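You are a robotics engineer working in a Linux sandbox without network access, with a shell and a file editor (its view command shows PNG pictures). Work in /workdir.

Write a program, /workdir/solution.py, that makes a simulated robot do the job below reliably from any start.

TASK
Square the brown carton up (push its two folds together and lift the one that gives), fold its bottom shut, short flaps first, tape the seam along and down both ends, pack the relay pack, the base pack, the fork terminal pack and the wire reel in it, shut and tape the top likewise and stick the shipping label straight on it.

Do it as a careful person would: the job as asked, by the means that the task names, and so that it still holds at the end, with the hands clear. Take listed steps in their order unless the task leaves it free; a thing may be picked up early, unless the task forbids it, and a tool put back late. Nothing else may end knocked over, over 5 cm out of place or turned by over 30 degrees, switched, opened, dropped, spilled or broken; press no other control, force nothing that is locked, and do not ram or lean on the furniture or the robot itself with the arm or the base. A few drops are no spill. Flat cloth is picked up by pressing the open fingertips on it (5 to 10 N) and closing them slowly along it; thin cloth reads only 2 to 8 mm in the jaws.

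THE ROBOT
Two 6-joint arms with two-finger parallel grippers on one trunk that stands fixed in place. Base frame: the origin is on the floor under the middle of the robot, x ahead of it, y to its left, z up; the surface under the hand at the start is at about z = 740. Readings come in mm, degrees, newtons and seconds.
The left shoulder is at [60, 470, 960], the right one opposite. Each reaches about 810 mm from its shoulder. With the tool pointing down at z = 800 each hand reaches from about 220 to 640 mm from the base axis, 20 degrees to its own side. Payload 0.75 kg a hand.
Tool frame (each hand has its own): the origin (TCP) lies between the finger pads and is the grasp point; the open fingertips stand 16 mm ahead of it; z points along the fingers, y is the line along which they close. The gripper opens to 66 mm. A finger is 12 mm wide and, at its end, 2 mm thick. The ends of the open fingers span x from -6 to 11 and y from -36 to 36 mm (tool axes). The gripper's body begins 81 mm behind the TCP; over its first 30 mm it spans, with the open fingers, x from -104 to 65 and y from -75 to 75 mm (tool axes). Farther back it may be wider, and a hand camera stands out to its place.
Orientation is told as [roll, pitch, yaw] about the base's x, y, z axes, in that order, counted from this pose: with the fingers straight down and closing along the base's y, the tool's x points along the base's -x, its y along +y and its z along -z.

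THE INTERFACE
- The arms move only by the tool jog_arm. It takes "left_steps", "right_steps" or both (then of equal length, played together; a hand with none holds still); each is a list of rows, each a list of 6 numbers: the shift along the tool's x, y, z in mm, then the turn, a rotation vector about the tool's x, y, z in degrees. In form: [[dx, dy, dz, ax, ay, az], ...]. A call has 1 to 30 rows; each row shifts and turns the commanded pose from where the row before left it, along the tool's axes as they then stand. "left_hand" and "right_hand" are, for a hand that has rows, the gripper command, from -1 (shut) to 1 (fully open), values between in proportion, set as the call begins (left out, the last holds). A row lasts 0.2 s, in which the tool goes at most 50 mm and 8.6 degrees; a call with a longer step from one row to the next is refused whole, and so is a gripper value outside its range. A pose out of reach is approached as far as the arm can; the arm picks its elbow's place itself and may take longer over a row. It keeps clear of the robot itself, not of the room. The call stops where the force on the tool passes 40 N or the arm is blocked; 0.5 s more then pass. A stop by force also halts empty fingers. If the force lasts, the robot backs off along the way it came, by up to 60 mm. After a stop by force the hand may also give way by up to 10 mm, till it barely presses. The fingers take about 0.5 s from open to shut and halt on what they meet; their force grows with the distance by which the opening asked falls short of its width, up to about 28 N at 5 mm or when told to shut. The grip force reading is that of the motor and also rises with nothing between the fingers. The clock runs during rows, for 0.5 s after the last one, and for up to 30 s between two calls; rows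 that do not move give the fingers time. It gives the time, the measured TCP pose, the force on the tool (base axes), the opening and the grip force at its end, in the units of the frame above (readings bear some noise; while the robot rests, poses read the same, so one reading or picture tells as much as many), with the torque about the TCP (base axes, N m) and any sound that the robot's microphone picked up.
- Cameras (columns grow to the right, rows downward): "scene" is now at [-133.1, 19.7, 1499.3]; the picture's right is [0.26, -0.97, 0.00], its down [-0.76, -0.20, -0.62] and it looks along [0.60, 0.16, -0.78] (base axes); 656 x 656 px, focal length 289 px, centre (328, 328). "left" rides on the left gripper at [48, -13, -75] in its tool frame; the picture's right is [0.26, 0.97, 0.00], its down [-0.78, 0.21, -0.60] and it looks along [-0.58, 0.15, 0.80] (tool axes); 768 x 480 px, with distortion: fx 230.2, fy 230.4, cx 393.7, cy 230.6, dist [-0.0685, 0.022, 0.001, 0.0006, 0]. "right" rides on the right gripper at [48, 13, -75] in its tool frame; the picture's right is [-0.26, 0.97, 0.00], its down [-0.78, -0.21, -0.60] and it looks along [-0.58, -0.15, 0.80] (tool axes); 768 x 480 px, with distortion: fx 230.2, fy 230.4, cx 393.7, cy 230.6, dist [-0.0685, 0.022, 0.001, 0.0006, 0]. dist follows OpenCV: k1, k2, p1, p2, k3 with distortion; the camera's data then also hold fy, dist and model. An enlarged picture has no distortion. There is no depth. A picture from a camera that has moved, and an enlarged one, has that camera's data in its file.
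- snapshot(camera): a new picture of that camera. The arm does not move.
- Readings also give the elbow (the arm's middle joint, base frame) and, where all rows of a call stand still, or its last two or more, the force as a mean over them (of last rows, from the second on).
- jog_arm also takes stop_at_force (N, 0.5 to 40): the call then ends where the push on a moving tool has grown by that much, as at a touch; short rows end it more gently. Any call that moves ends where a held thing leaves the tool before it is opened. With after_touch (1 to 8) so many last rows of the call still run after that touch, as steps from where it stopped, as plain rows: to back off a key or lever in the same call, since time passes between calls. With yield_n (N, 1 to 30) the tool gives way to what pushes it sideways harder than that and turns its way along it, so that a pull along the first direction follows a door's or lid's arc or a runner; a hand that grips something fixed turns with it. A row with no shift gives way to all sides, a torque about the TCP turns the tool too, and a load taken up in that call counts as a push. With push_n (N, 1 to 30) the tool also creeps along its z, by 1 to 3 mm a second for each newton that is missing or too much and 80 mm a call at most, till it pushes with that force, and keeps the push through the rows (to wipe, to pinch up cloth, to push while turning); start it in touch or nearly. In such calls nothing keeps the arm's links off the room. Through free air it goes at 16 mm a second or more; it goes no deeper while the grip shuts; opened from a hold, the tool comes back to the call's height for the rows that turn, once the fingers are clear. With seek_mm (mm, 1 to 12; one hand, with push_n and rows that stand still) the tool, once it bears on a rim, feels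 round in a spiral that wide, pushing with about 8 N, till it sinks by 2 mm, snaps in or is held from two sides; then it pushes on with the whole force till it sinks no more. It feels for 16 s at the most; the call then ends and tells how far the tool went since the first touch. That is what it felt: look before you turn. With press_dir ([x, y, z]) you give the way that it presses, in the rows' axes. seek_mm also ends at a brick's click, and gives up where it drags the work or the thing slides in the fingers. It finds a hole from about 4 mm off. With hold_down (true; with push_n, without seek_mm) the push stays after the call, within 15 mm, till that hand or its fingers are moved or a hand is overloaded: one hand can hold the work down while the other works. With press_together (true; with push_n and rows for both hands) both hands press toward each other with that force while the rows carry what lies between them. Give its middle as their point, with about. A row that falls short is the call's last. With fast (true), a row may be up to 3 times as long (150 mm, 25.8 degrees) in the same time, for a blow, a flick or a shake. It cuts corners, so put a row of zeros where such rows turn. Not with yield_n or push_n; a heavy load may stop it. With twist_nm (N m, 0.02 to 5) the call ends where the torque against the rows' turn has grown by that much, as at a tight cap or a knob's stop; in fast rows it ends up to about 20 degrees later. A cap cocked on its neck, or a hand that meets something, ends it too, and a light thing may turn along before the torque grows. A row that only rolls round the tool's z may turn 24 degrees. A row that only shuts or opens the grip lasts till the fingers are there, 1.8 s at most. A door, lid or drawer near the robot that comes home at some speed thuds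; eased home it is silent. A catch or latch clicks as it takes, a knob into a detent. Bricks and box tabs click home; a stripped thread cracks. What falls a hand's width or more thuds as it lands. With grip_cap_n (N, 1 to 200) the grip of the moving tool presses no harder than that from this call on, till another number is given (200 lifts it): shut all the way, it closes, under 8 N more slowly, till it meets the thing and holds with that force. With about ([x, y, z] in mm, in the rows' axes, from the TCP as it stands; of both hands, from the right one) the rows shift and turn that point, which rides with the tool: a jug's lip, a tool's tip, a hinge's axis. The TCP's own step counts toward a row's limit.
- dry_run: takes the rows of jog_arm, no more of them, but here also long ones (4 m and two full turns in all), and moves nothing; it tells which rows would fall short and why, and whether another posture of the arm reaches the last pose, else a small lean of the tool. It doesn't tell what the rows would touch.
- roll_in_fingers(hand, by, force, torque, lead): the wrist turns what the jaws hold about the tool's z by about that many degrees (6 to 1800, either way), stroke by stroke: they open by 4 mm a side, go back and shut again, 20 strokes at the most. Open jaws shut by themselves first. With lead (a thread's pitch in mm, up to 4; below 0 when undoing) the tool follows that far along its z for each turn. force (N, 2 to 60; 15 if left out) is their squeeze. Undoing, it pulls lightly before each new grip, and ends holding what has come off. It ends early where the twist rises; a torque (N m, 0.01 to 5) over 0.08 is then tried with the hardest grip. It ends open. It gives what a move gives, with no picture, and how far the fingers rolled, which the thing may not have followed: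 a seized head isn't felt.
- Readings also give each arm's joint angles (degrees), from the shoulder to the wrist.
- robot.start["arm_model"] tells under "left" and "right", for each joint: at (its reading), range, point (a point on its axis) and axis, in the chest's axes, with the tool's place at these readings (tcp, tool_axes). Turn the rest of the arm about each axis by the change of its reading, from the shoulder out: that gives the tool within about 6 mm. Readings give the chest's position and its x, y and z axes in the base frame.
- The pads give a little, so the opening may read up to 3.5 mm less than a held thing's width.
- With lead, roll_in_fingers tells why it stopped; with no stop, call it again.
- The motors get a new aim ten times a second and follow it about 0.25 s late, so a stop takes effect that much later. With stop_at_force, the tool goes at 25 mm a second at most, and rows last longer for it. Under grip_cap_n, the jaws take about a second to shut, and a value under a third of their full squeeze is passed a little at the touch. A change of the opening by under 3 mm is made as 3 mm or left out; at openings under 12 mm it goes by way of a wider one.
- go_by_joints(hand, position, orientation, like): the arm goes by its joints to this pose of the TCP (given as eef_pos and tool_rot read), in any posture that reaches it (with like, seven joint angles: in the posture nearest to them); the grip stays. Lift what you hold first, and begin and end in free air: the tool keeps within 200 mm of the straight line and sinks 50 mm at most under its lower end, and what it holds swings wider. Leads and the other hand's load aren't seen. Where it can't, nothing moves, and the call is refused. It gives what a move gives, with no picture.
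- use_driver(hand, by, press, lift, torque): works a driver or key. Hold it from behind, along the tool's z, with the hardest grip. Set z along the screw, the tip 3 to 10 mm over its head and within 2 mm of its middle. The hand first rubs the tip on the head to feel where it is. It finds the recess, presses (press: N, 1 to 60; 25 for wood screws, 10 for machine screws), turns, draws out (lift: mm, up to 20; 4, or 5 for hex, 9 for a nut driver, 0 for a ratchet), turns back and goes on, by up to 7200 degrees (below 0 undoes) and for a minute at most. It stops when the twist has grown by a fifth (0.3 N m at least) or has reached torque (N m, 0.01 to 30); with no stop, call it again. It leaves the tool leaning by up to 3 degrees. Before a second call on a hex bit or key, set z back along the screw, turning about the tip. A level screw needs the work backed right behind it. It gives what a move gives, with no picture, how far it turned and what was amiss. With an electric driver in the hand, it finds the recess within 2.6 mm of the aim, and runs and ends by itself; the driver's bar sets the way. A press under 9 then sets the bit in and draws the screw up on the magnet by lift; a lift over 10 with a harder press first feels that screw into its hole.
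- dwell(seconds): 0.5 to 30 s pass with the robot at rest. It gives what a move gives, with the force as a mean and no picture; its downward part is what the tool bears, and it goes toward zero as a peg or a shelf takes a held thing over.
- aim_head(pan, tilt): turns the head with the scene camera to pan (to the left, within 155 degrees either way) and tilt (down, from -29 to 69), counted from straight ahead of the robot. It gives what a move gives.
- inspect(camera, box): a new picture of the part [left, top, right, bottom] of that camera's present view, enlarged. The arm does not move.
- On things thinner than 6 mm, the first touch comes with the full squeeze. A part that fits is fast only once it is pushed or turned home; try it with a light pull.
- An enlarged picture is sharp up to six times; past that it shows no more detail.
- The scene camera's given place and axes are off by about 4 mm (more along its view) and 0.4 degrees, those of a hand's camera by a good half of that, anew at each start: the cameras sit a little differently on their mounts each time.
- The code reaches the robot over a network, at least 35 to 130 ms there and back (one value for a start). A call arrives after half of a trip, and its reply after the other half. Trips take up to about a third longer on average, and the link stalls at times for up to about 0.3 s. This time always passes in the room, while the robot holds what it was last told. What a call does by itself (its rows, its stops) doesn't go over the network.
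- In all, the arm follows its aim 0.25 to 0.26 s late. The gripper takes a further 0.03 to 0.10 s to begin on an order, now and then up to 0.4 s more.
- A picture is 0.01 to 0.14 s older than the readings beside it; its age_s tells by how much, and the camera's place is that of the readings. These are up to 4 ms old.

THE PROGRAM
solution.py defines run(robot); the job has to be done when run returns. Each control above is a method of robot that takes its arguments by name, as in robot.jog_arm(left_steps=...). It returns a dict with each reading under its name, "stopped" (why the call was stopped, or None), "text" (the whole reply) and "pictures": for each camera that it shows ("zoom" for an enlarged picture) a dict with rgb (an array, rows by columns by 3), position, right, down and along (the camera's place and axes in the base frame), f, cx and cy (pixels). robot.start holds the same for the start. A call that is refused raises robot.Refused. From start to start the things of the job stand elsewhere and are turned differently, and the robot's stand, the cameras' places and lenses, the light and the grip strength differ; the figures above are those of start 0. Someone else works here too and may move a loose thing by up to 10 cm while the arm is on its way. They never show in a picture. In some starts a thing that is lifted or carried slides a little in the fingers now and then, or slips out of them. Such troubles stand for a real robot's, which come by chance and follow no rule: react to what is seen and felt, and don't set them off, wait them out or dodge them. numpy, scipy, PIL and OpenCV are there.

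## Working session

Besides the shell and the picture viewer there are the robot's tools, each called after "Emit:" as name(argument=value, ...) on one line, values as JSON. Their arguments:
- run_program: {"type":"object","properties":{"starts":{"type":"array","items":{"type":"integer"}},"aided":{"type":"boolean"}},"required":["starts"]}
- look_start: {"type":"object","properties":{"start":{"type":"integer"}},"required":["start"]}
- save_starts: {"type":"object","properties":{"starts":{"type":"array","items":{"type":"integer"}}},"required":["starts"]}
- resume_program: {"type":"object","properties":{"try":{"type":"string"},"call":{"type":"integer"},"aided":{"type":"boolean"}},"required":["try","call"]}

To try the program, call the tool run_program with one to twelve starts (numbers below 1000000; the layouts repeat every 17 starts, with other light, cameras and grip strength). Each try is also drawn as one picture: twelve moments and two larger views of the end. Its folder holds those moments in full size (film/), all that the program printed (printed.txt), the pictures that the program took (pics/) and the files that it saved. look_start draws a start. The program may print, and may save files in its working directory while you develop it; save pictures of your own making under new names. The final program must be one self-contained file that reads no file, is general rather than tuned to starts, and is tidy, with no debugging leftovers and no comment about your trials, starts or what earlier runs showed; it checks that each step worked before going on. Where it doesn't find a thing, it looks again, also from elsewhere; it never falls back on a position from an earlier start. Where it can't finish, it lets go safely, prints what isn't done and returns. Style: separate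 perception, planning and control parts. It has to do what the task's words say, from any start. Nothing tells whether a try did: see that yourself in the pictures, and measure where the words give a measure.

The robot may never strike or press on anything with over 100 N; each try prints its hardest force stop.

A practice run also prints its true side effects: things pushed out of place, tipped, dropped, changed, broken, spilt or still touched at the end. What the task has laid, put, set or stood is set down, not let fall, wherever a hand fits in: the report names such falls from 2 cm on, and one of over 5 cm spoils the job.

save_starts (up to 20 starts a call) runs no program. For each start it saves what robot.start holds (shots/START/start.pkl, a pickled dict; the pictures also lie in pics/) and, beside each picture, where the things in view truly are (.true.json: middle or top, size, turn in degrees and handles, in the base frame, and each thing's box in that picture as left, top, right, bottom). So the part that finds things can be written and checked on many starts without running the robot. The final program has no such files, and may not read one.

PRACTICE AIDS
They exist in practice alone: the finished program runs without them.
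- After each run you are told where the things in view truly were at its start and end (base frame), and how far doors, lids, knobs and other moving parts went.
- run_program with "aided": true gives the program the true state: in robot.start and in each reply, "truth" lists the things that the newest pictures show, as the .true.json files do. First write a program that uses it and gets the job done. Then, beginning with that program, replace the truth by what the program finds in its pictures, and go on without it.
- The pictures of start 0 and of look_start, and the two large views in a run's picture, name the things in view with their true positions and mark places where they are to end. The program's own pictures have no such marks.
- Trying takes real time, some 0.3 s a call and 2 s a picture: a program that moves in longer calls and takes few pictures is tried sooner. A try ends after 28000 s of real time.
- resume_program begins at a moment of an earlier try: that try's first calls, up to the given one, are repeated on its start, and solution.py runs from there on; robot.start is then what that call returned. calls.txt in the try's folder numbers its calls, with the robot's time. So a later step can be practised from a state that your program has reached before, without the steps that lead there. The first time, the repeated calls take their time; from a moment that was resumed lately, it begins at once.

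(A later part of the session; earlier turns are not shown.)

```bash
cd /workdir; cat src/50_control.py src/55_eyes.py src/90_run.py
```

```text
# ----------------------------------------------------------------------------------------------
# Control
# ----------------------------------------------------------------------------------------------

FRICTION_LAG = np.array([0.2, 0.22, 0.17, 0.12, 0.11, 0.28])
LAG_PER_TORQUE = 0.067
SAG_PER_TORQUE = np.array([0, 0.161, 0.148, 0.39, 0.43, 0])
JOINT_YIELD = np.degrees(1 / np.array([60, 250, 220, 25, 37, 12]))
PARKED = np.array([-8.0, -25, 105, 0, 85, 0])
HEAD_PAN, HEAD_TILT = -8, 54
FAST, BRISK, SLOW, CREEP = 35, 18, 8, 4


class Arm:
    """What is known of one arm: where it is meant to be, what it was told, and how its readings err."""

    def __init__(self, hand, reading):
        self.hand = hand
        self.offset = np.zeros(6)
        self.trim = np.zeros(6)
        self.contact = np.zeros(3)
        self.load = (0, np.zeros(3))
        self.taken_at = None
        self.update(reading)
        self.adopt_reading()

    def update(self, reading):
        turn = Rotation.from_euler("xyz", reading[f"{self.hand}_tool_rot"], degrees=True).as_matrix()
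        self.tcp = make_pose(reading[f"{self.hand}_eef_pos"], turn) @ ry(180)
        self.read_joints = np.delete(reading[f"{self.hand}_joint angles"], 2)
        self.opening = reading[f"{self.hand}_opening"]

    def adopt_reading(self):
        self.goal, self.force, self.sent, self.fallen_short = self.joints, np.zeros(3), self.tcp, 0

    def unload(self):
        self.contact, self.load, self.taken_at = np.zeros(3), (0, np.zeros(3)), None

    @property
    def is_holding(self):
        return self.taken_at is not None

    @property
    def joints(self):
        return self.read_joints + self.offset

    @property
    def pose(self):
        return hand_pose(self.hand, self.joints)

    @property
    def aim(self):
        return hand_pose(self.hand, self.goal)

    def free_aim(self):
        """The aim, moved along the force to where the hand was held up."""
        way = self.force / max(length(self.force), 1e-9)
        return shift(*way * (way @ (place(self.pose, self.contact) - place(self.aim, self.contact)))) @ self.aim

    def shortfall(self):
        return length(place(self.pose, self.contact) - place(self.free_aim(), self.contact))

    def command(self, joints, force, direction):
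        """The TCP pose to ask for, so that the soft joints get to their angles and press with a force."""
        give = JOINT_YIELD * (lever_arms(self.hand, joints, self.contact) @ force
                              + lever_arms(self.hand, joints, self.load[1]) @ Z * self.load[0])
        weight = weight_torques(self.hand, joints)
        lag = (FRICTION_LAG + LAG_PER_TORQUE * np.abs(weight)) * direction
        asked = joints - self.offset + self.trim + give + lag - SAG_PER_TORQUE * weight
        return hand_pose(self.hand, asked) @ inverse(TIPS_FROM_TCP)

    def commands(self, track, start):
        """The TCP poses for a track of joint angles and forces, ending at rest."""
        poses, direction = [], np.zeros(6)
        for joints, force in track:
            direction = np.clip(direction + (joints - start) / 0.12, -1, 1)
            poses.append(self.command(joints, force, direction))
            start = joints
        return poses + [poses[-1], self.command(*track[-1], 0)]


class Robot:
    """Moves the hands to true poses and takes pictures with true camera poses."""

    def __init__(self, link):
        self.link = link
        self.arms = {hand: Arm(hand, link.start) for hand in SIDE}
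        self.lenses = {}
        self.mounts = {}

    def call(self, tool, **arguments):
        reply = getattr(self.link, tool)(**arguments)
        if "left_eef_pos" in reply:
            for arm in self.arms.values():
                arm.update(reply)
        return reply

    def wait(self, seconds):
        self.call("dwell", seconds=seconds)

    def start_cameras(self):
        self.call("aim_head", pan=HEAD_PAN, tilt=HEAD_TILT)
        for name in ("scene", "left", "right"):
            picture = self.call("snapshot", camera=name)["pictures"][name]
            carrier = self.arms[name].tcp @ TIPS_FROM_TCP if name in SIDE else np.eye(4)
            self.mounts[name] = inverse(carrier) @ camera_pose(picture)
            self.lenses[name] = View(picture, camera_pose(picture))
        self.lenses["scene"].cast = self.lenses["scene"].table_colour()

    def adopt_calibration(self, mounts, offsets, sightings):
        self.mounts = mounts
        for hand, arm in self.arms.items():
            arm.offset, arm.goal = arm.offset + offsets[hand], arm.goal + offsets[hand]
            self.lenses[hand].cast = np.median([view.table_colour() for name, _, view in sightings if name == hand], 0)

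    def aim_head(self, pan, tilt):
        lens = self.lenses["scene"]
        correction = inverse(lens.camera) @ self.mounts["scene"]
        self.call("aim_head", pan=pan, tilt=tilt)
        lens.camera = camera_pose(self.call("snapshot", camera="scene")["pictures"]["scene"])
        self.mounts["scene"] = lens.camera @ correction

    @contextlib.contextmanager
    def head_turned(self):
        self.aim_head(HEAD_PAN + 10, HEAD_TILT + 10)
        try:
            yield
        finally:
            self.aim_head(HEAD_PAN, HEAD_TILT)

    def look(self, name, points):
        """An enlarged view, by one camera, of the region that some points span."""
        camera = (self.arms[name].pose if name in SIDE else np.eye(4)) @ self.mounts[name]
        lens = self.lenses[name]
        pixels = lens.pixels(np.reshape(points, (-1, 3)), camera)
        size = np.array(lens.rgb.shape[1::-1])
        low = np.clip(pixels.min(0), 0, size - 60)
        high = np.clip(pixels.max(0), low + 60, size)
        reply = self.call("inspect", camera=name, box=[int(edge) for edge in (*low, *high)])
        return View(reply["pictures"]["zoom"], camera, lens.cast)

    def follow(self, tracks, grip=None, starts=None, **options):
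        """Plays tracks of equal length and returns what was heard on the way."""
        poses = {hand: self.arms[hand].commands(track, starts[hand] if starts else self.arms[hand].goal)
                 for hand, track in tracks.items()}
        for hand, width in (grip or {}).items():
            options[f"{hand}_hand"] = width / 33 - 1
            if width:
                self.arms[hand].unload()
        heard = ""
        while any(poses.values()):
            poses = split_long_rows({hand: [self.arms[hand].sent, *path] for hand, path in poses.items()})
            rows = {f"{hand}_steps": [step_between(*pair).tolist() for pair in itertools.pairwise(path[:31])]
                    for hand, path in poses.items()}
            reply = self.call("jog_arm", **rows, **options)
            short = re.search(r"out of reach.*?row (\d+)", reply["text"])
            played = int(short[1]) if short else 30
            for hand, path in poses.items():
                self.arms[hand].sent = path[:played + 1][-1]
            played = min(played, self.check_reply(reply, tracks))
            poses = {hand: path[played + 1:] for hand, path in poses.items()}
            heard += "".join(line for line in reply["text"].splitlines() if line.startswith("heard"))
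        for hand, track in tracks.items():
            self.arms[hand].goal, self.arms[hand].force = track[-1]
        return heard

    def check_reply(self, reply, moved):
        """How many rows were played. Card that slides out of open fingers stops a call too, but does no harm."""
        stop = reply["stopped"] or ""
        slid_out = re.search(r"row (\d+).*held thing left", stop)
        if slid_out and not any(self.arms[hand].is_holding for hand in moved):
            for arm in self.arms.values():
                arm.sent = arm.tcp
            return int(slid_out[1]) - 1
        for hand, *shortfall in re.findall(r"(left|right) hand out of.*?short by ([\d.]+) mm and ([\d.]+)", reply["text"]):
            self.arms[hand].fallen_short += max(map(float, shortfall))
        if stop or any(self.arms[hand].fallen_short > 8 for hand in moved):
            for hand in SIDE if stop else moved:
                self.arms[hand].adopt_reading()
                if slid_out:
                    self.arms[hand].unload()
            raise Setback("something slipped from the fingers" if slid_out else "a hand did not get along its way")
        return 30

    def move(self, paths, speed=BRISK, grip=None):
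        """Moves hands together in straight lines through their waypoints, by `speed` mm a row."""
        starts = {hand: (self.arms[hand].goal, self.arms[hand].force) for hand in paths}
        return self.follow(straight_tracks(starts, paths, speed), grip)

    def sweep(self, hand, joints):
        """Takes a loaded hand gently to another posture, with its point of contact on a straight line."""
        arm = self.arms[hand]
        self.follow(sweeping_track(hand, arm.goal, joints, arm.contact))
        if np.abs(arm.joints - arm.goal).max() > 40:
            arm.adopt_reading()
            raise Setback(f"the {hand} wrist did not turn as planned")

    def leave(self, paths, speed=BRISK, grip=None):
        """Moves hands off what they pressed on, dropping the trim that the load called for."""
        for hand in paths:
            self.arms[hand].trim = np.zeros(6)
        self.move(paths, speed, grip)

    def swing(self, hand, route, splits=2):
        """Moves a hand through sets of joint angles, in smaller steps where a step is refused."""
        arm = self.arms[hand]
        for joints in route:
            arm.trim, arm.force = np.zeros(6), np.zeros(3)
            tcp = arm.command(joints, arm.force, 0)
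            turn = Rotation.from_matrix((tcp @ ry(180))[:3, :3]).as_euler("xyz", degrees=True)
            try:
                reply = self.call("go_by_joints", hand=hand, position=tcp[:3, 3].tolist(), orientation=turn.tolist(),
                                  like=np.insert(joints - arm.offset, 2, 0).tolist())
            except self.link.Refused as refusal:
                if not splits:
                    raise Setback(f"the {hand} arm cannot take up its posture") from refusal
                self.swing(hand, [(arm.goal + joints) / 2, joints], splits - 1)
            else:
                arm.goal, arm.sent, arm.fallen_short = joints, tcp, 0
                self.check_reply(reply, [hand])

    def settle(self, *hands, tolerance=1.5):
        """Trims away what hands have fallen short by, but not along the way in which they press."""
        for _ in range(4):
            arms = [arm for arm in map(self.arms.get, hands) if arm.shortfall() > tolerance]
            if not arms:
                return
            for arm in arms:
                wanted = nearest_posture(arm.hand, arm.free_aim(), arm.goal)
                arm.trim = np.clip(arm.trim + 0.7 * (wanted - arm.joints), -4, 4)
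            self.follow({arm.hand: [(arm.goal, arm.force)] for arm in arms},
                        starts={arm.hand: arm.joints for arm in arms})

    def grip(self, widths, squeeze=200):
        tracks = {hand: [(self.arms[hand].goal, self.arms[hand].force)] * (2 if squeeze > 30 else 7)
                  for hand in widths}
        self.follow(tracks, widths, grip_cap_n=squeeze)

    def take(self, hand, what, width, squeeze=200, tolerance=8):
        self.grip({hand: 0}, squeeze)
        if abs(self.arms[hand].opening - width) > tolerance:
            raise Setback(f"the {what} is not between the fingers")
        self.arms[hand].taken_at = self.arms[hand].goal

    def approach(self, paths, above):
        """Swings hands to over the start of their paths, in postures that suit the whole of them."""
        for hand, path in paths.items():
            joints = best_posture(hand, [raised(pose_of(path[0]), above), *path])
            self.swing(hand, route_between(hand, self.arms[hand].goal, joints, above))

    def lift(self, hands, above, speed=BRISK):
        self.move({hand: [raised(self.arms[hand].aim, above)] for hand in hands}, speed)

    def park(self, *hands):
        """Swings raised hands out of the scene camera's way."""
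        for hand in hands or SIDE:
            if length(self.arms[hand].goal - PARKED) > 12:
                self.swing(hand, route_by_parking(self.arms[hand].goal, PARKED))

    def put_back(self, hand):
        """Takes what a hand holds over the carton's height and sets it down where it was taken from."""
        arm = self.arms[hand]
        taken = hand_pose(hand, arm.taken_at)
        self.leave({hand: [shift(z=max(1, TABLE + OVER_FLAPS - place(arm.aim, arm.contact)[2])) @ arm.aim]})
        self.sweep(hand, nearest_posture(hand, shift(z=OVER_FLAPS - 15) @ taken, arm.taken_at))
        self.move({hand: [shift(z=110) @ taken]})
        self.move({hand: [shift(z=2) @ taken]}, SLOW)
        arm.unload()
        self.move({hand: [shift(z=-2) @ taken]}, SLOW)
        self.grip({hand: min(66, arm.opening + 34)})
        self.move({hand: [taken @ shift(z=-45)]})

    def let_go(self, above):
        """Puts back what is held, draws the hands off and parks them, as far as each of these can be done."""
        for hand, arm in self.arms.items():
            for _ in range(2):
                with contextlib.suppress(Setback):
                    if arm.is_holding:
                        self.put_back(hand)
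        for hand, arm in self.arms.items():
            for back, up in ((25, 10), (0, 30), (50, 0)):
                with contextlib.suppress(Setback):
                    if lowest_point(arm.aim) < above:
                        self.grip({hand: min(66, arm.opening + 20)})
                        clear = shift(z=up) @ arm.aim @ shift(z=-back)
                        self.leave({hand: [clear, raised(clear, above)]})
                    self.park(hand)
                    break


class Eyes:
    """Takes the pictures in which things are found, and looks again from elsewhere where one is missed."""

    WHOLE_TABLE = block((200, 760), (-820, 520), (TABLE,))

    def __init__(self, robot):
        self.robot = robot

    def overview(self):
        return self.robot.look("scene", self.WHOLE_TABLE)

    def close_up(self, pose, shape, margin):
        points = place(pose, np.reshape(shape, (-1, 3)))
        return self.robot.look("scene", points[:, None] + block((-margin, margin), (-margin, margin), (0,)))

    def find(self, fit, spot, expected):
        """Fits a thing where it is expected, else where it is spotted, at last with the head turned."""
        if expected is not None:
            with contextlib.suppress(Setback):
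                return fit(expected)
        with contextlib.suppress(Setback):
            return fit(spot(self.overview()))
        with self.robot.head_turned():
            return fit(spot(self.overview()))

    def item(self, name, gun, carton=None, expected=None):
        def fit(pose):
            around = carton if carton and carton.holds(pose) else None
            return fit_item(self.close_up(pose, 20 * Z, 85), ITEMS[name], pose, around)

        known = shape_of(*place(gun, GUN), *(carton.bodies() if carton else ()))
        return self.find(fit, lambda view: spot_item(view, ITEMS[name], known), expected)

    def fed_label(self, expected=None):
        return self.find(lambda pose: fit_fed_label(self.close_up(pose, FEEDER, 55), pose), spot_feeder, expected)

    def lying_gun(self, expected=None):
        return self.find(lambda pose: fit_lying_gun(self.close_up(pose, GUN, 50), pose), spot_gun, expected)

    def sleeve(self, expected=None):
        return self.find(lambda rough: fit_sleeve(self.close_up(rough.pose, sleeve_shape(rough.rise), 60), rough),
                         spot_sleeve, expected)

    def view_of(self, carton):
        return self.close_up(np.eye(4), carton.bodies(), 60)

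    def carton(self, expected):
        return self.find(lambda rough: fit_carton(self.view_of(rough), rough),
                         lambda view: spot_carton(view, expected), expected)

    def is_label_fed(self, label):
        spots = place(label, block(range(0, 50, 2), range(-30, 31, 2), (FEEDER_HEIGHT,)))
        return colour_share(self.close_up(label, FEEDER, 55), "white", spots) > 0.4


def run(robot):
    job = Job(robot)
    remaining = job.steps()
    while remaining:
        name, step, attempts = remaining[0]
        try:
            job.persist(step, attempts)
        except Setback as setback:
            print(f"Stopped while {name}: {setback}. Not done: {', '.join(entry[0] for entry in remaining)}.")
            break
        remaining.pop(0)
    job.back_off()
```

```bash
cd /workdir; cat src/42_room.py src/48_places.py src/46_tape.py; cat dev/h.py
```

```text
# ----------------------------------------------------------------------------------------------
# Planning: room on the table
# ----------------------------------------------------------------------------------------------

def fixtures(bench, label, gun):
    """Boxes around what has to stay where it is."""
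    gun = gun @ shift(z=-GUN_HEIGHT)
    return [Thing(label @ shift(26), (118, 120, FEEDER_HEIGHT)), Thing(label, (LABEL_LENGTH, LABEL_WIDTH, FEEDER_HEIGHT)),
            Thing(gun @ shift(34, 10), (96, 104, 58)), Thing(gun @ shift(0, -33), (308, 58, 54)),
            Thing(on_table(bench.far + 50, 0, 0), (100, 900, 320)), Thing(on_table(22, 0, 0, 45), (300, 1200, 48))]


def gaps(points, things):
    """The distance from each point to the nearest thing, below 0 inside one."""
    nearest = np.full(np.shape(points)[:-1], 1000.0)
    for pose, size in things:
        beyond = np.abs(place(inverse(pose), points) - size[2] / 2 * Z) - np.divide(size, 2)
        nearest = np.minimum(nearest, np.linalg.norm(np.maximum(beyond, 0), axis=-1) + np.minimum(beyond.max(-1), 0))
    return nearest


def lattice(*spans, spacing=22):
    return block(*(np.linspace(low, high, math.ceil(abs(high - low) / spacing) + 1) for low, high in spans))


def box_cloud(size):
    return lattice((-size[0] / 2, size[0] / 2), (-size[1] / 2, size[1] / 2), (0, size[2]))


@functools.cache
def hand_cloud(opening):
    fingers = [block((-6 - 0.18 * back, 11 + 0.14 * back), (-1, 1), (-back,)) * (1, opening / 2 + 3 + 0.4 * back, 1)
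               for back in range(0, 97, 16)]
    return np.vstack([*fingers, lattice((-25, 25), (-75, 75), (-97, -97), spacing=50), HAND_BODY[4:],
                      block((-78, -52, 45), (-22, 22), (-103,))])


def poses_along(path, spacing=25):
    path = list(map(pose_of, path))
    return path[:1] + [blend(start, end, share) for start, end in itertools.pairwise(path)
                       for share in np.linspace(0, 1, rows_needed(start, end, spacing, 15) + 1)[1:]]


def clearance(poses, cloud, things):
    return gaps(np.array([place(pose, cloud) for pose in poses]), things).min()


def item_hold(thing, spin, lean, tilt=0):
    """A hand's pose on an item, in the item's frame: leaned about the line of closing, and tilted across it."""
    height = max(thing.size[2] - 4, 24 + 33 * sin(abs(tilt)) / 2)
    return shift(z=height) @ rz(spin) @ rx(tilt) @ ry(180 + lean) @ TIPS_FROM_TCP


def way_in(pose):
    return [shift(z=15) @ pose @ shift(z=-45), pose @ shift(z=-30), pose]


def item_grasps(hand, thing, obstacles, leans=(0, -15, 15, -30, 30, -45, 45), tilts=(0, -10, 10, -20, 20)):
    """The ways for a hand to take an item, as (cost, spin, lean, tilt), the best first."""
    spins = range(0, 360, 30 if thing.size[0] == thing.size[1] else 180)
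    options = []
    for spin, lean, tilt in itertools.product(spins, leans, tilts):
        pose = thing.pose @ item_hold(thing, spin, lean, tilt)
        if spare_reach(hand, shift(z=10) @ pose) > 0 and max(map(joint_margin, postures(hand, pose))) > 12:
            room = min(clearance(way_in(pose), hand_cloud(66), obstacles), lowest_point(pose) - TABLE + 6)
            options.append((abs(lean) / 15 + abs(tilt) / 5 + max(0, 7 - room), spin, lean, tilt))
    return sorted(option for option in options if option[0] < 14)


def aside_merit(x, inner_edge):
    return np.minimum(inner_edge, 290) - 0.04 * x - 2 * np.maximum(0, x - 590)


def places_aside(thing, bench, obstacles):
    """Free places for an item, with room for the fingers, as (merit, pose), the farthest out of the way first."""
    cloud = np.vstack([box_cloud(thing.size), block((-12, 12), (-44, 44), (25,))])
    grid = block(np.arange(bench.near + 36, 600, 6), np.arange(bench.left - 38, -60, -4), (0,))
    options = []
    for yaw in (0, 90):
        half = np.abs(place(rz(yaw), np.divide(thing.size, 2)))
        spots = grid[(grid[:, 0] - half[0] > bench.near + 14) & (grid[:, 1] + half[1] < bench.left - 12)]
        spots = spots[gaps(spots[:, None] + place(on_table(0, 0, yaw), cloud), obstacles).min(1) > 12]
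        options += [(aside_merit(x, y - half[1]) - yaw / 9 - y / 100, x, y, yaw) for x, y, _ in spots]
    return [(merit, on_table(*spot)) for merit, *spot in sorted(options, reverse=True)]


def carrying_way(thing, goal, obstacles):
    """The lowest way for an item to another place that clears what stands between."""
    for height in (18, 58, 95):
        way = [shift(z=height) @ thing.pose, shift(z=height) @ goal]
        if clearance(poses_along(way), box_cloud(np.add(thing.size, (0, 30, 0))), obstacles) > 12:
            break
    return way + [shift(z=8) @ goal, goal]


def plan_setting_aside(thing, bench, others, fixed):
    """The hand, grasp and way that get an item further out of the carton's way, or None if it is well placed."""
    obstacles = others + fixed
    finger_room = [Thing(other.pose, (20, 76, 30)) for other in others]
    needed = aside_merit(thing.pose[0, 3], place(thing.pose, box_cloud(thing.size))[:, 1].min()) + 16
    places = [(merit, goal @ rz(turn)) for merit, goal in places_aside(thing, bench, obstacles + finger_room)
              if merit > needed for turn in (0, 180)]
    if not places:
        return None
    grasps = sorted((cost + 2.5 * (hand == "right"), hand, *angles)
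                    for hand in SIDE for cost, *angles in item_grasps(hand, thing, obstacles)[:6])
    plans = []
    for cost, hand, spin, lean, tilt in grasps:
        grasp, hold = thing.pose @ item_hold(thing, spin, lean, tilt), item_hold(thing, spin // 180 * 180, lean)
        held = Thing(thing.pose @ rz(spin % 180), thing.size)
        goals = (option for option in places if hand == grasps[0][1] and spare_reach(hand, option[1] @ hold) > 12)
        for merit, goal in itertools.islice(goals, 4):
            path = [pose @ hold for pose in carrying_way(held, goal, obstacles)]
            if path_margin(hand, best_posture(hand, [grasp, *path]), [grasp, *path]) > 10:
                tight = max(0, 10 - clearance(poses_along(path), hand_cloud(66), fixed))
                turn = length(step_between(grasp, path[-1])[3:])
                plans.append((merit - 5 * cost - tight - turn / 60, hand, grasp, path))
    if not plans and needed < 160:
        raise Setback("no hand can take an item out of the way")
    return max(plans, key=lambda plan: plan[0])[1:] if plans else None


def dragging_way(start, goal, obstacles):
    """The flat carton's way to its place, by the detour that keeps it clearest of other things."""
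    cloud = lattice((-127, 127), (-261, 111), (8, 8))
    first, last = (np.r_[pose[:2, 3], yaw_of(pose)] for pose in (start, goal))
    ways = [[start, on_table(*(first + (last - first) * shares)), goal]
            for shares in itertools.product((0.5, 1, 0), (0.5, 0.2, 0.8), (0.5, 1, 0))]
    return max(ways, key=lambda way: sum(min(0, clearance([pose], cloud, obstacles) - 15) for pose in poses_along(way)))


# ----------------------------------------------------------------------------------------------
# Planning: where on the table each piece of work is done
# ----------------------------------------------------------------------------------------------

ORIGIN = on_table(0, 0, 0)
CARTON_CLOUD = place(ORIGIN, box_cloud(2 * (np.array([HALF_LENGTH, HALF_WIDTH, HALF_HEIGHT]) + CARD)))


def hand_poses(*paths_by_hand):
    return [(hand, pose) for paths in paths_by_hand for hand, path in paths.items() for pose in poses_along(path, 40)]


def swept(poses, below=math.inf):
    cloud = np.vstack([place(pose, hand_cloud(50)) for _, pose in poses])
    return cloud[cloud[:, 2] < TABLE + below]


def best_place(wish, leeway, clouds, obstacles, poses=(), reserved=()):
    """The place near a wished one where work that is planned about the origin has room and is in reach.

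    The work may pass through `reserved` space, but the carton is not to be left standing in it.
    """
    cloud = np.unique(np.round(np.vstack(clouds) / 6), axis=0) * 6
    pairs = [(cloud, thing) for thing in obstacles] + [(CARTON_CLOUD, thing) for thing in reserved]
    least, best = math.inf, None
    for offset in sorted(block(*leeway), key=lambda offset: length(offset * (1.5, 1, 3))):
        cost, there = length(offset * (1.5, 1, 3)), on_table(*wish + offset, -TABLE)
        if cost > least:
            break
        cost += max([0, *(-spare_reach(hand, there @ pose) for hand, pose in poses)])
        for points, thing in pairs:
            cost += max(0, 22 - clearance([there], points, [thing])) ** 2 / 4 if cost < least else 0
        if cost < least:
            least, best = cost, there @ ORIGIN
    return best


def squaring_place(bench, obstacles):
    lying = place(ORIGIN, np.vstack([lattice((-128, 128), (-262, 112), (8, 8)), lattice((-128, 128), (-245, 113), (70, 70))]))
    overbent = place(ORIGIN @ shift(y=HALF_LENGTH) @ rx(180 - WALL_OVERBEND), lattice((-126, 126), (0, 150), (0, 0)))
    coming, _, _ = standing_up_paths(Sleeve(ORIGIN, 82), Carton(ORIGIN, False, OPEN))
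    hands = swept(hand_poses(closing_in_paths(Sleeve(ORIGIN, FLAT_RISE)), coming), 100)
    return best_place((bench.near + 115, -10, 0), (range(-40, 21, 10), range(-80, 41, 10), [0]),
                      [lying, overbent, hands], obstacles)


def standing_place(bench, obstacles):
    """A place with room for the carton to be turned round."""
    turning = place(ORIGIN, drum(0, 0, math.hypot(HALF_LENGTH, HALF_WIDTH) + 4, (0, 35, 70), 36))
    return best_place((bench.near + 100, -20, -90), (range(-16, 17, 8), range(-30, 31, 10), [0]), [turning], obstacles)


def room_for_hand(pose):
    """Boxes around the half open fingers and the gripper's body."""
    return [Thing(pose @ shift(x, 0, z), size) for x, z, size in (
        (2, -48, (32, 84, 48)), (0, -127, (50, 150, 79)), (-20, -151, (170, 44, 54)), (0, -250, (70, 70, 100)))]


def sealing_place(carton, bench, obstacles, label):
    carton = carton._replace(pose=ORIGIN)
    taping = hand_poses(*({"right": sum(stroke, [])} for stroke in tape_strokes(carton.rim, GUN_HANGING).values()))
    folding = hand_poses(long_flap_paths(carton), {"left": holding_path(carton.rim)})
    gun = [place(pose @ inverse(GUN_HANGING), GUN_CLOUD) for _, pose in taping]
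    clouds = [CARTON_CLOUD, swept(taping + folding), *gun]
    reserved = []
    if carton.is_upright:
        reserved = [box for pose in peeling_path(label)[1:3] for box in room_for_hand(pose)]
    else:
        clouds.append(swept(hand_poses(turning_over_paths(carton, carton)[0]), 100))
    return best_place((bench.near + 108, -55, -21), (range(-16, 17, 8), range(-90, 61, 10), (-5, 0, 5)),
                      clouds, obstacles, taping + folding, reserved)


def packing_place(bench, fixed, items):
    carton = Carton(ORIGIN, True, OPEN)
    reaching = hand_poses(*({"left": lowering_path(name, thing, carton)[1:]} for name, thing in items.items()))
    flaps = place(flap_room(carton).pose, box_cloud(flap_room(carton).size))
    hands = swept(hand_poses(turning_over_paths(carton, carton)[2]), 100)
    over_items = [Thing(thing.pose @ shift(z=130), (130, 150, 100)) for thing in items.values()]
    return best_place((bench.near + 108, 0, 0), (range(-16, 17, 8), range(-50, 41, 10), [0]),
                      [CARTON_CLOUD, flaps, hands], fixed + list(items.values()) + over_items, reaching)




# ----------------------------------------------------------------------------------------------
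# Planning: the tape gun
# ----------------------------------------------------------------------------------------------

GUN_WEIGHT, ROLLER_FORCE = 4.2, 3.8
GUN_CREEP = 13  # It is set down head first and slides forward as it levels out.
GUN_CLOUD = np.vstack([GUN_WITH_TAPE[:, ::3].reshape(-1, 3),
                       *(np.linspace((75, 35, z), (150, -42, z), 7) for z in (-24, 0, 24))])
Stroke = namedtuple("Stroke", "coming rolling going")


def on_gun_handle(lean):
    return shift(-49, -16, -8) @ ry(180 - lean) @ TIPS_FROM_TCP


GUN_TAKEN, GUN_HANGING = on_gun_handle(8), on_gun_handle(35)


def rolling_gun(rim, x, up, trail, y=0):
    """The gun upright with its roller at a place along the seam, and its handle leaned toward the near end."""
    return rim @ shift(x, y, up) @ ry(-trail) @ pointing((0, 0, 0), -Y, -Z) @ shift(*-ROLLER)


def gun_beside(carton):
    return rolling_gun(carton.pose, -10, 200, 0, -190)


def showing_gun(roller, camera):
    """The gun upright and edge-on to the camera, so that its side plate does not hide the tape."""
    ahead, left, _ = roller - camera[:3, 3]
    return rolling_gun(shift(*roller) @ rz(math.degrees(math.atan2(left, ahead)) + 3), 0, 0, 0)


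def tape_strokes(rim, hold):
    """The roller goes up the far wall, along the seam in two stretches, and down the near wall."""
    end, top = HALF_LENGTH + CARD + ROLLER_RADIUS, CARD / 2 + ROLLER_RADIUS

    def stroke(trail, push, coming, rolling, going):
        coming, rolling, going = ([rolling_gun(rim, x, up, trail) @ hold for x, up in places]
                                  for places in (coming, rolling, going))
        return Stroke(coming, [Press(pose, push) for pose in rolling], going)

    along, down = ROLLER_FORCE * rim[:3, 0], -(ROLLER_FORCE + 0.6) * Z
    return {"far end": stroke(0, -along, [(end + 14, 45), (end + 14, -43)], [(end - 4, -42), (end - 4, -5)],
                              [(end + 8, -4), (end + 5, 36)]),
            "first stretch": stroke(58, down, [(104, 40)], [(102, top - 6), (58, top - 6)], []),
            "second stretch": stroke(58, down, [], [(58, top - 12), (-119, top - 12)], []),
            "near end": stroke(68, along, [(-end - 12, 20), (-end - 12, -16)], [(-end, -17), (-end, -42)],
                               [(-end - 14, -34), (-end - 10, 50)])}


def steadying_path(rim):
    """The left hand leaves the seam and presses beside it, so that the roller does not shift the carton."""
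    over = [on_long_flap(rim @ shift(x), "left", 90, radius, off, slope)
            for x, radius, off, slope in ((-52, 85, 30, 22), (-5, 25, 30, 30), (-5, 25, 11, 30))]
    return [*over[:-1], Press(over[-1], -10 * Z)]


"""dev harness: go(robot, until, resume=(run,stage))"""
import sys,pickle,time,glob,traceback,os;sys.path.insert(0,'/workdir/dev')
import sol
from sol import *
from PIL import Image
np.set_printoptions(precision=1,suppress=True,linewidth=200)
class Spy:
    def __init__(s,robot,n=0):
        s.robot=robot;s.start=robot.start;s.Refused=robot.Refused;s.n=n;s.truth={};s.log=open('log.txt','w');s.job=None;s.clock=0
    def note(s,*a): print(*a,file=s.log,flush=True)
    def where(s):
        f=sys._getframe();o=[]
        while f:
            if isinstance(f.f_locals.get('self'),Job) and f.f_code.co_name!='persist': o.append(f'{f.f_code.co_name}:{f.f_lineno}')
            f=f.f_back
        return o[0] if o else ''
    def carton(s,all=False):
        o=[]
        for k,t in s.truth.items():
            if k.startswith('brown carton') and (all or t['n']==s.n):
                if 'now' in t:
                    if abs(t['now'])>.9 and 'right wall' not in k and 'back wall' not in k: o.append(''.join(w[0] if w!='back' else 'k' for w in k.split()[2:4])+f"={t['now']:.0f}")
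                    elif 'back wall' in k: o.append(f"kw={180-t['now']:.0f}")
                elif 'centre' in t: o.append(f"C{np.int32(t['centre'])} y{t['yaw']:.0f} t{t['tilt']}")
        return ' '.join(sorted(o))
    def roller(s,P):
        t=s.truth.get('red tape gun');c=[v for k,v in s.truth.items() if k=='brown carton']
        if not t or t['n']!=s.n or not c: return ''
        G=P@inverse(s.job.hold);d=np.array(t['handles'][0])-t['centre'];R=Rotation.align_vectors([d/length(d),G[:3,2]],[np.array([-93.5,-16.2,0])/94.9,Z],weights=[100,1])[0].as_matrix()
        T=make_pose(t['centre'],R);rim=s.job.carton.rim;c=c[0];W=shift(*c['centre'])@rz(yaw_of(rim)+wrap(c['yaw']-yaw_of(rim),180))
        rim=min((W@shift(0,k*76.5,50.7) for k in (1,-1)),key=lambda r:length(r[:3,3]-rim[:3,3]));L=inverse(rim)@T
        return f" TRUE{np.int32(np.round(place(L,ROLLER)))} d{step_between(G,T)[5]:.0f} lean{math.degrees(math.asin(L[2,2])):.0f}/{math.degrees(math.asin(L[0,2])):.0f}"
    def __getattr__(s,name):
        def f(**k):
            try: r=getattr(s.robot,name)(**k)
            except s.Refused as e: s.note('REFUSED',name,s.where(),str(e)[:200]);raise
            s.n+=1;s.clock=r.get('clock',s.clock)
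            for t in r.get('truth') or []: s.truth[t['name']]=dict(t,n=s.n)
            ex=[l[:200] for l in r['text'].split('\n') if not l.startswith(('left_','right_','chest','head p','clock','stops so far','left joints','right joints'))]
            o=''
            if name=='jog_arm' and s.job:
                for h in SIDE:
                    if h+'_steps' in k:
                        P=hand_pose(h,np.delete(r[h+'_joint angles'],2)+s.job.robot.arms[h].offset);o+=f" {h[0]}{np.int32(np.round(P[:3,3]-TABLE*Z))} o{r[h+'_opening']:.0f}"
                        if s.job.robot.arms[h].contact.any(): o+=f" rol{np.int32(np.round(place(inverse(s.job.carton.rim)@P,s.job.robot.arms[h].contact)))} q{np.int32(r[h+'_joint angles'][4:])}"+s.roller(P)
            if name=='inspect': ex=[]
            if name!='go_by_joints' or ex: s.note(s.n,f't{s.clock:.0f}',name[:4],s.where(),o,s.carton() if name!='inspect' else '',*ex)
            return r
        return f
def patch(spy):
    look=Robot.look
    def mylook(self,name,points):
        v=look(self,name,points);os.makedirs('v',exist_ok=True);Image.fromarray(v.rgb).save(f'v/{spy.n:04d}.png')
        pickle.dump((dict(f=v.focal,cx=v.centre[0]+.5,cy=v.centre[1]+.5),v.camera,v.cast,dict(spy.truth),{h:a.joints for h,a in self.arms.items()}),open(f'v/{spy.n:04d}.pkl','wb'));return v
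    Robot.look=mylook
    req=sol.require
    def myreq(fit,what,*a,**k): spy.note('   fit',what,fit.values if len(fit.values)<14 else fit.values[21:],f'{fit.seen:.2f} {fit.agreement:.2f}');return req(fit,what,*a,**k)
    sol.require=myreq
def save(job,spy,tag):
    job.robot.link=None
    for v in job.robot.lenses.values(): v.__dict__.pop('colours',None)
    pickle.dump((job,spy.n,spy.truth,tag),open(f'ck_{spy.n}.pkl','wb'));job.robot.link=spy;spy.note('== checkpoint',spy.n,tag)
def begin(robot,resume=None):
    if resume:
        job,n,truth,tag=pickle.load(open(glob.glob(f'/workdir/runs/{resume[0]}*/ck_{resume[1]}.pkl')[0],'rb'));spy=Spy(robot,n);spy.truth=truth;job.robot.link=spy
        class L: start=pickle.load(open('/workdir/shots/0/start.pkl','rb'))
        J=Job(L)
        for a,b in ((job,J),(job.robot,J.robot),(job.eyes,J.eyes),*((job.robot.arms[h],J.robot.arms[h]) for h in SIDE)):
            for k,v in b.__dict__.items(): a.__dict__.setdefault(k,v)
    else: spy=Spy(robot);job=Job(spy);tag=0
    spy.job=job;patch(spy);return job,spy,tag
class Halt(Exception): pass
def go(robot,until=99,resume=None,setbacks=99,prep=None,attempts=None):
    t0=time.time();job,spy,first=begin(robot,resume);left=[setbacks];marks=[]
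    if prep: prep(job,spy)
    try:
        for i,(name,step,n) in enumerate(job.steps()):
            if not first<=i<=until: continue
            marks.append(f'{i}:')
            def wrapped():
                save(job,spy,i);marks[-1]+=f'{spy.n},'
                try: return step()
                except Setback as e:
                    tb=[f'{f.name}:{f.lineno}' for f in traceback.extract_tb(e.__traceback__)[1:4]]
                    print('setback',spy.n,e,*tb);spy.note('SETBACK',e);left[0]-=1
                    if left[0]<0: raise Halt
                    raise
            job.persist(wrapped,attempts or n);save(job,spy,i+1)
        if until==99: job.back_off()
        print('DONE')
    except (Halt,Setback) as e: print('GAVE UP',name,e)
    finally: print(*marks,'end',spy.n,f'{time.time()-t0:.0f}s')
    return job,spy
def fine(rows):
    """split jog calls into short ones for closer logging"""
    def prep(job,spy):
        orig=spy.robot
        class R:
            Refused=orig.Refused
            def __getattr__(s,n): return getattr(orig,n)
        call=Robot.call
        def mycall(self,tool,**k):
            keys=[x for x in k if x.endswith('_steps')]
            if tool!='jog_arm': return call(self,tool,**k)
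            H=''
            for i in range(0,len(k[keys[0]]),rows):
                r=call(self,tool,**{**k,**{x:k[x][i:i+rows] for x in keys}});h=''.join(l+'\n' for l in r['text'].splitlines() if l.startswith('heard'));r=dict(stopped=r['stopped'],text=H+r['text']);H+=h
                if r['stopped']:
                    import re
                    r=dict(r,stopped=re.sub(r'row (\d+)',lambda m:f'row {int(m[1])+i}',r['stopped']));break
            return r
        Robot.call=mycall
    return prep
```

```bash
cd /workdir; cat dev/tp.py; python3 dev/tp.py 101
```

```text
"""tape summary per taping: est/true y and z at stroke ends"""
import sys,re,glob
for f in sorted(glob.glob(f'/workdir/runs/{sys.argv[1]}*/log.txt')):
    runs=[];last=None
    for l in open(f):
        if 'hold_flaps_shut' in l and (not runs or runs[-1]): runs.append([])
        m=re.search(r' (roll|run_tape):(\d+).*rol\[([^]]*)\].*TRUE\[([^]]*)\] d(\S+) lean(\S+)',l)
        if m:
            e,t=[list(map(int,x.split())) for x in m.group(3,4)];h=''.join(w[0] for w in re.findall('rip|snap|thud',l))
            if runs[-1] and runs[-1][-1][0]==m[2]: h=runs[-1].pop()[5]+h
            runs[-1].append((m[2],e,t,m[5],m[6],h,m[1]))
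    for r in runs:
        if not r: continue
        L=sorted({int(x[0]) for x in r if x[6]=='roll'})[-2:];r=[x for x in r if int(x[0]) in L]
        print(f.split('/')[-2][-3:],' | '.join(f"{t[0]},{t[2]} y{e[1]}/{t[1]} d{d} {ln.split('/')[1]}° {h}".strip() for _,e,t,d,ln,h,_ in r))
102 132,-38 y-1/3 d4 -1° r | 139,39 y2/7 d2 -1° rr | 104,14 y3/3 d2 1° r | 67,15 y0/1 d3 1° r | 66,15 y2/2 d4 1° | -133,-17 y-8/-14 d-2 -1° rrrrr | -119,-18 y-2/-11 d-2 -2° | -139,44 y2/-10 d-2 -2° rr
102 126,-39 y1/13 d4 -0° r | 135,35 y0/16 d2 0° r | 99,16 y3/10 d3 4° r | 64,15 y2/10 d4 4° r | 64,16 y3/11 d5 4° | -133,-13 y-5/1 d1 4° rrrrr | -127,-12 y-1/-1 d-1 3° r | -141,47 y1/-4 d-1 3° r
113 126,-42 y3/6 d6 1° r | 139,31 y1/18 d4 2° r | 103,15 y2/-3 d5 3° r | 67,15 y-1/-4 d6 4° r | 65,15 y0/-3 d6 3° | -106,17 y-3/-6 d8 4° rrrrr | -118,-8 y-2/-10 d2 2° r | -135,55 y1/-7 d3 4° r
114 127,-44 y3/8 d6 -1° r | 140,35 y2/8 d3 -1° r | 102,15 y0/-2 d4 1° r | 67,15 y-2/-1 d6 2° r | 67,15 y-1/-1 d6 2° | -104,16 y-3/-4 d8 1° rrrrr | -122,-12 y-5/-11 d1 1° r | -136,52 y-1/-9 d1 1° r
114 126,-40 y2/8 d6 -0° r | 137,33 y2/13 d3 1° r | 104,15 y1/-1 d4 3° r | 66,16 y-4/-5 d6 3° r | 67,16 y0/-2 d6 3° | -104,16 y0/-3 d8 4° rrrrr | -125,-10 y1/-12 d1 2° r | -135,49 y2/-12 d1 2° r
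116 129,-40 y-1/3 d4 -0° r | 134,39 y1/3 d1 0° r | 105,14 y3/1 d3 -1° r | 69,14 y-2/-1 d4 -0° r | 68,13 y1/0 d5 -0° | -104,14 y-3/1 d7 0° rrrrr | -121,-19 y-2/-1 d-3 -0° r | -136,43 y2/3 d-2 0° r
116 127,-38 y2/6 d5 -1° r | 131,36 y2/10 d1 -0° r | 101,14 y2/2 d3 1° r | 64,15 y-4/-2 d4 1° r | 62,14 y0/-2 d4 1° | -107,15 y0/1 d6 1° rrrrr | -124,-9 y0/1 d1 2° r | -137,53 y3/1 d0 1° r
118 129,-43 y3/4 d6 0° | 141,33 y0/5 d2 1° rr | 113,14 y0/-4 d4 -1° r | 77,13 y-3/-6 d7 -1° r | 77,14 y-2/-5 d7 -1° | -94,14 y-7/-12 d10 -2° rrs | -114,-14 y-2/-10 d1 -2° r | -129,48 y-1/-10 d0 -2° r
118 131,-41 y4/5 d6 -1° | 143,38 y1/4 d2 -0° rr | 107,14 y5/1 d4 -1° r | 71,15 y2/1 d6 -1° r | 71,14 y3/0 d7 -1° | -100,15 y0/-1 d8 -1° rrrrr | -120,-27 y-1/-6 d-5 -3° r | -141,31 y1/-2 d-6 -2° r
118 126,-42 y4/7 d6 0° | 145,31 y4/20 d4 1° r | 113,14 y-1/-5 d6 2° r | 76,16 y-3/-9 d10 1° | 76,16 y-2/-13 d9 -0° | -96,14 y-1/-13 d11 -0° s | -127,-14 y0/-21 d1 -5° | -142,46 y1/-21 d0 -5°
118 125,-45 y0/4 d6 -1° | 138,32 y1/11 d3 0° rr | 116,14 y-5/-5 d6 1° r | 77,16 y-4/-11 d10 -1° | 76,15 y-4/-9 d9 -0° | -94,16 y-4/-12 d12 -1° s | -127,-27 y-3/-16 d-5 -2° | -140,38 y0/-11 d-3 -2°
118 127,-46 y3/7 d7 -0° | 137,29 y-1/9 d3 1° rr | 124,5 y-8/-7 d5 0° r | 125,-2 y-17/-10 d7 0° r | 127,-2 y-11/-8 d7 0° | -37,16 y0/5 d14 3° rrrr | -30,16 y-7/-11 d11 -0° r | -82,17 y-5/-18 d-3 -0°
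118 125,-43 y4/7 d6 -0° | 140,32 y3/18 d3 1° rr | 107,16 y-1/-6 d4 1° r | 70,14 y-3/-8 d6 1° r | 70,14 y-3/-8 d6 1° | -101,16 y-3/-9 d9 1° rrrrr | -126,-6 y1/2 d3 3° r | -139,47 y-1/11 d4 6°
118 127,-44 y1/2 d6 -1° | 135,29 y-1/11 d1 0° r | 111,14 y-3/-3 d5 2° r | 75,15 y-5/1 d8 3° r | 73,14 y-6/-1 d7 3° | -96,16 y-1/2 d10 2° rrrrr | -129,-21 y-2/20 d-1 8° | -138,31 y-2/29 d-1 8°
118 126,-44 y4/6 d6 -1° | 144,33 y3/15 d3 0° rr | 108,15 y0/-3 d5 2° r | 73,15 y-4/-6 d8 1° r | 73,16 y-2/-5 d8 1° | -97,16 y-3/-7 d11 0° rs | -125,-7 y-1/-11 d2 -0° r | -134,48 y-3/1 d4 3° r
120 129,-48 y1/2 d5 -0° r | 140,29 y2/9 d2 0° r | 120,8 y-1/-3 d3 1° r | 85,15 y-1/1 d7 2° r | 83,14 y0/1 d7 2° | -90,15 y-2/1 d7 1° rrrrr | -126,-14 y-6/8 d1 -5° | -157,49 y-3/13 d1 -8° r
120 128,-40 y3/3 d4 -1° r | 138,33 y1/8 d2 0° r | 104,15 y2/-4 d3 1° r | 68,16 y-1/-3 d4 1° r | 67,16 y1/-3 d6 1° | -105,15 y-1/-2 d7 1° rrrrr | -125,-13 y-1/-7 d-0 -0° r | -132,52 y0/-6 d0 -0° r
```

```bash
cd /workdir; cat src/44_carton.py
```

```text
# ----------------------------------------------------------------------------------------------
# Planning: handling the carton
# ----------------------------------------------------------------------------------------------

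ROLLING_HEIGHT, SQUEEZE = 250, 8
HANDS_APART = -10
AJAR = 14


def steps(first, last, most):
    return np.linspace(first, last, max(1, math.ceil(abs(last - first) / most)) + 1)


def from_side(hand, position, slope, camera_side=-Z):
    """A hand that points from its own side toward the other, and down by a slope."""
    return pointing(position, (0, -SIDE[hand] * cos(slope), -sin(slope)), camera_side)


def dragging_paths(way):
    """Open fingertips press on the flat carton and pull against the table's friction; two hands also turn it truly."""
    touches = {"left": from_side("left", (0, 50, 9), 70), "right": from_side("right", (0, -190, 10), 75)}
    if spare_reach("left", way[0] @ touches["left"]) < 0:
        touches = {"right": from_side("right", (0, -75, 9), 75)}
    paths = {}
    for hand, touch in touches.items():
        path = [way[0] @ shift(z=25) @ touch, Press(way[0] @ touch, -7 * Z)]
        for start, end in itertools.pairwise(pose @ touch for pose in way):
            travel = (end - start)[:3, 3]
            path += [Press(pose, 3.5 * travel / (length(travel) + 2) - 7 * Z) for pose in (start, end)]
        paths[hand] = path + [way[-1] @ shift(z=25) @ touch]
    return paths


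def fold_point(rise, radius):
    """A point on the way of the fold that gives, in the lying carton's frame."""
    return np.array([0, -HALF_LENGTH - radius * cos(rise), CARD + radius * sin(rise)])


def pushing_folds(sleeve, rise, push, out=0, up=0):
    """Both hands with the narrow sides of their fingers against the folds.

    A flat carton only gives where the push passes from its upper layer to its lower one,
    so the left fingers lean back a little from their fold while the right ones overhang theirs.
    """
    across, slope = sleeve[:3, 1], np.interp(rise, (25, 55), (77, 42))
    poses = {"left": from_side("left", (0, HALF_LENGTH + 7 + out, 9 * cos(slope) + up), slope),
             "right": from_side("right", fold_point(rise, 151) + (0, -7 - out, up - 8), 90, -Y)}
    forces = {"left": -0.8 * push * across - 3 * Z * (not up),
              "right": push * (across * cos(rise / 3) - Z * sin(rise / 3)) - 2 * Z * (not up and rise < 5)}
    return {hand: Press(sleeve @ poses[hand], forces[hand]) for hand in SIDE}


def closing_in_paths(sleeve):
    return by_hand([pushing_folds(*sleeve, push, out, up)
                    for push, out, up in ((0, 18, 36), (0, 12, 5), (0, 9, 0), (0, 2, 0), (6, 0, 0))])


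def lifting_paths(sleeve, first):
    return by_hand([pushing_folds(sleeve, rise, np.interp(rise, (AJAR, 30, 78), (14, 11, 3)))
                    for rise in steps(first, 78, 10)])


def astride_fold(sleeve, rise, radius=144):
    """The right hand with its fingers on either side of the lifted fold."""
    return sleeve @ from_side("right", fold_point(rise, radius), max(32, 15 + 0.4 * rise), -X)


def raising_path(sleeve, first, last):
    """Near upright the hand bears down, so that the carton does not slide away."""
    return [Press(astride_fold(sleeve, rise), sleeve[:3, 1] * np.interp(rise, (40, 90), (4, 0))
                  - Z * np.interp(rise, (70, 88, 106, 120, 135), (0, 11, 11, 7, 4))) for rise in steps(first, last, 10)]


def squeezing(frame, half_gap, roll, slope, force=0):
    """Both hands' open fingertips on opposite walls, rolled about the line between them."""
    return {hand: Press(frame @ shift(y=side * half_gap) @ rx(side * slope) @ ry(roll) @ from_side(hand, (0, 0, 0), 0),
                        -side * force * frame[:3, 1]) for hand, side in SIDE.items()}


def by_hand(stages):
    return {hand: [stage[hand] for stage in stages] for hand in stages[0]}


def part_of(paths, first, last=None):
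    return {hand: path[first:last] for hand, path in paths.items()}


def rolling_paths(start, goal, half_gap, rolls, slope):
    """The hands come in, squeeze the carton between them, roll it in the air, set it down and go off."""
    high = shift(z=TABLE + ROLLING_HEIGHT - goal[2, 3]) @ goal

    def stage(frame, up, roll, slope, out=0, force=0):
        return squeezing(frame @ shift(z=up), half_gap + out + 30 * sin(slope) * abs(sin(roll)), roll, slope, force)

    coming = [stage(start, 90, rolls[0], slope, 25), stage(start, 0, rolls[0], slope, 14)]
    carrying = [(start, 0, rolls[0], slope), (start, 85, rolls[0], 0), *((high, 0, roll, 0) for roll in steps(*rolls, 45)),
                (goal, 25, rolls[1], 10), (goal, -3, rolls[1], 12)]
    rolling = [stage(*carrying[0]), *(stage(*place, force=SQUEEZE) for place in carrying)]
    going = [stage(goal, up, rolls[1], 12 + up / 8, out) for out, up in ((0, -3), (16, 3), (35, 90))]
    return by_hand(coming), by_hand(rolling), by_hand(going)


def standing_up_paths(sleeve, goal):
    """The fingertips lie one above the other on the short walls, which keeps the carton from folding up."""
    start = sleeve.pose @ shift(*sleeve_middle(sleeve.rise)[:3, 3]) @ shift(z=24)
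    return rolling_paths(start, goal.middle @ rz(90) @ shift(24), HALF_LENGTH + CARD + 1, (-90, 0), 11)


def turning_over_paths(carton, goal):
    return rolling_paths(carton.middle @ shift(z=-24), goal.middle @ shift(z=24), HALF_WIDTH + CARD + 1, (-158, 22), 11)


def short_flap_paths(rim):
    """Both hands push the short flaps in and sink astride the end walls, which bends the flaps far past level."""
    way = ((-52, 95), (-52, 56), (4, 42), (2, 10), (4, -32))
    return {hand: [rim @ from_side(hand, (side * (inward - HALF_LENGTH - CARD / 2), -side * 16, up - SHORT_HINGE_DROP), 77)
                   for inward, up in way] for hand, side in SIDE.items()}


def short_flap_bend(rim, pose, opening):
    """How far a hand astride an end wall has its flap bent."""
    return 90 + bearing(rim[2, 3] - SHORT_HINGE_DROP + CARD - pose[2, 3], opening - CARD)


def long_flap_pinches(is_crosswise):
    """The hands in the frames of their long flaps. On a crosswise carton they keep to their own ends."""
    if is_crosswise:
        return {"left": pointing((-50, 0, 44), (0.55, 0, -1), -X), "right": pointing((50, 0, 44), (-0.1, 0, -1), X)}
    return dict.fromkeys(SIDE, pointing((0, 0, 44), -Z, -X))


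def carrying_paths(carton, goal):
    """Each hand takes a long flap by its edge; they carry the carton to its goal, and bend the flaps as it asks."""
    is_crosswise = abs(yaw_of(carton.pose)) > 45
    pinches = long_flap_pinches(is_crosswise)
    first, last = np.minimum([carton.long_flaps, goal.long_flaps], 0 if is_crosswise else HANDS_APART)

    def stage(spot, angles, up=0, back=0):
        rim = carton._replace(pose=on_table(*spot)).rim
        return {hand: rim @ shift(0, side * (HALF_WIDTH + CARD / 2), up) @ rx(side * angle) @ shift(z=back) @ pinches[hand]
                for (hand, side), angle in zip(SIDE.items(), angles)}

    start, end = spot_of(carton.pose), spot_of(goal.pose)
    carrying = [stage(spot, first, 16) for spot in np.linspace(start, end, 8) if length(end - start) > 1]
    bending = [stage(end, angles, -2) for angles in np.linspace(first, last, 6)]
    return by_hand([stage(start, first, back=55), stage(start, first), *carrying, *bending, stage(end, last, back=55)])


def on_long_flap(rim, hand, angle, radius, off, slope, camera_side=-Z):
    """A hand that stands off the outer face of its long flap, at a radius from the hinge."""
    inward, up = radius * sin(angle) - off * cos(angle), radius * cos(angle) + off * sin(angle)
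    return rim @ from_side(hand, (0, SIDE[hand] * (HALF_WIDTH + CARD / 2 - inward), up), slope, camera_side)


def long_flap_paths(carton):
    """The right hand folds its flap against the left one as a prop, then clamps that edge while the left one folds."""
    rim, across = carton.rim, carton.rim[:3, 1]
    left_start, right_start = np.minimum(carton.long_flaps, 0)
    left = functools.partial(on_long_flap, rim, "left")

    def right(angle, off=2):
        return on_long_flap(rim, "right", angle, 52 + angle / 15, off, 50 + angle / 5, -X) @ shift(y=-33)

    def push(angle):
        return CREASE_FORCE * cos(angle) * across

    def weight(angle):
        return -CREASE_FORCE * max(0, sin(angle)) * Z

    stages = [(left(left_start / 2, 95, 60 - left_start / 2, 25), right(right_start, 30) @ shift(z=-90)),
              (left(left_start / 2, 30, 30 - left_start / 2, 25), right(right_start, 20)),
              (left(left_start, 20, 5, 25), right(right_start, 4))]
    stages += [(Press(left(np.interp(angle, (right_start, 20), (left_start, 0)), 20, 4, 25), -push(angle)),
                Press(right(angle), push(angle) + weight(angle))) for angle in steps(right_start, 90, 15)]
    stages += [(left(left_start / 2, radius, off, 25), Press(right(90), -8 * Z))
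               for radius, off in ((20, 25), (60, 25), (60, 6))]
    stages += [(Press(left(angle, 60 - angle / 15, 4 + angle / 15, 25 + angle / 7), weight(angle) - push(angle)),
                Press(right(90), push(angle) - 8 * Z)) for angle in steps(0, 90, 15)]
    return dict(zip(SIDE, zip(*stages)))


def holding_path(rim):
    """The left hand reaches across the seam and comes down on both long flaps."""
    over = [on_long_flap(rim @ shift(-52), "left", 90, radius, off, 18)
            for radius, off in ((106, 90), (106, 58), (95, 30), (90, 12))]
    return [*over[:-1], Press(over[-1], -12 * Z)]
```

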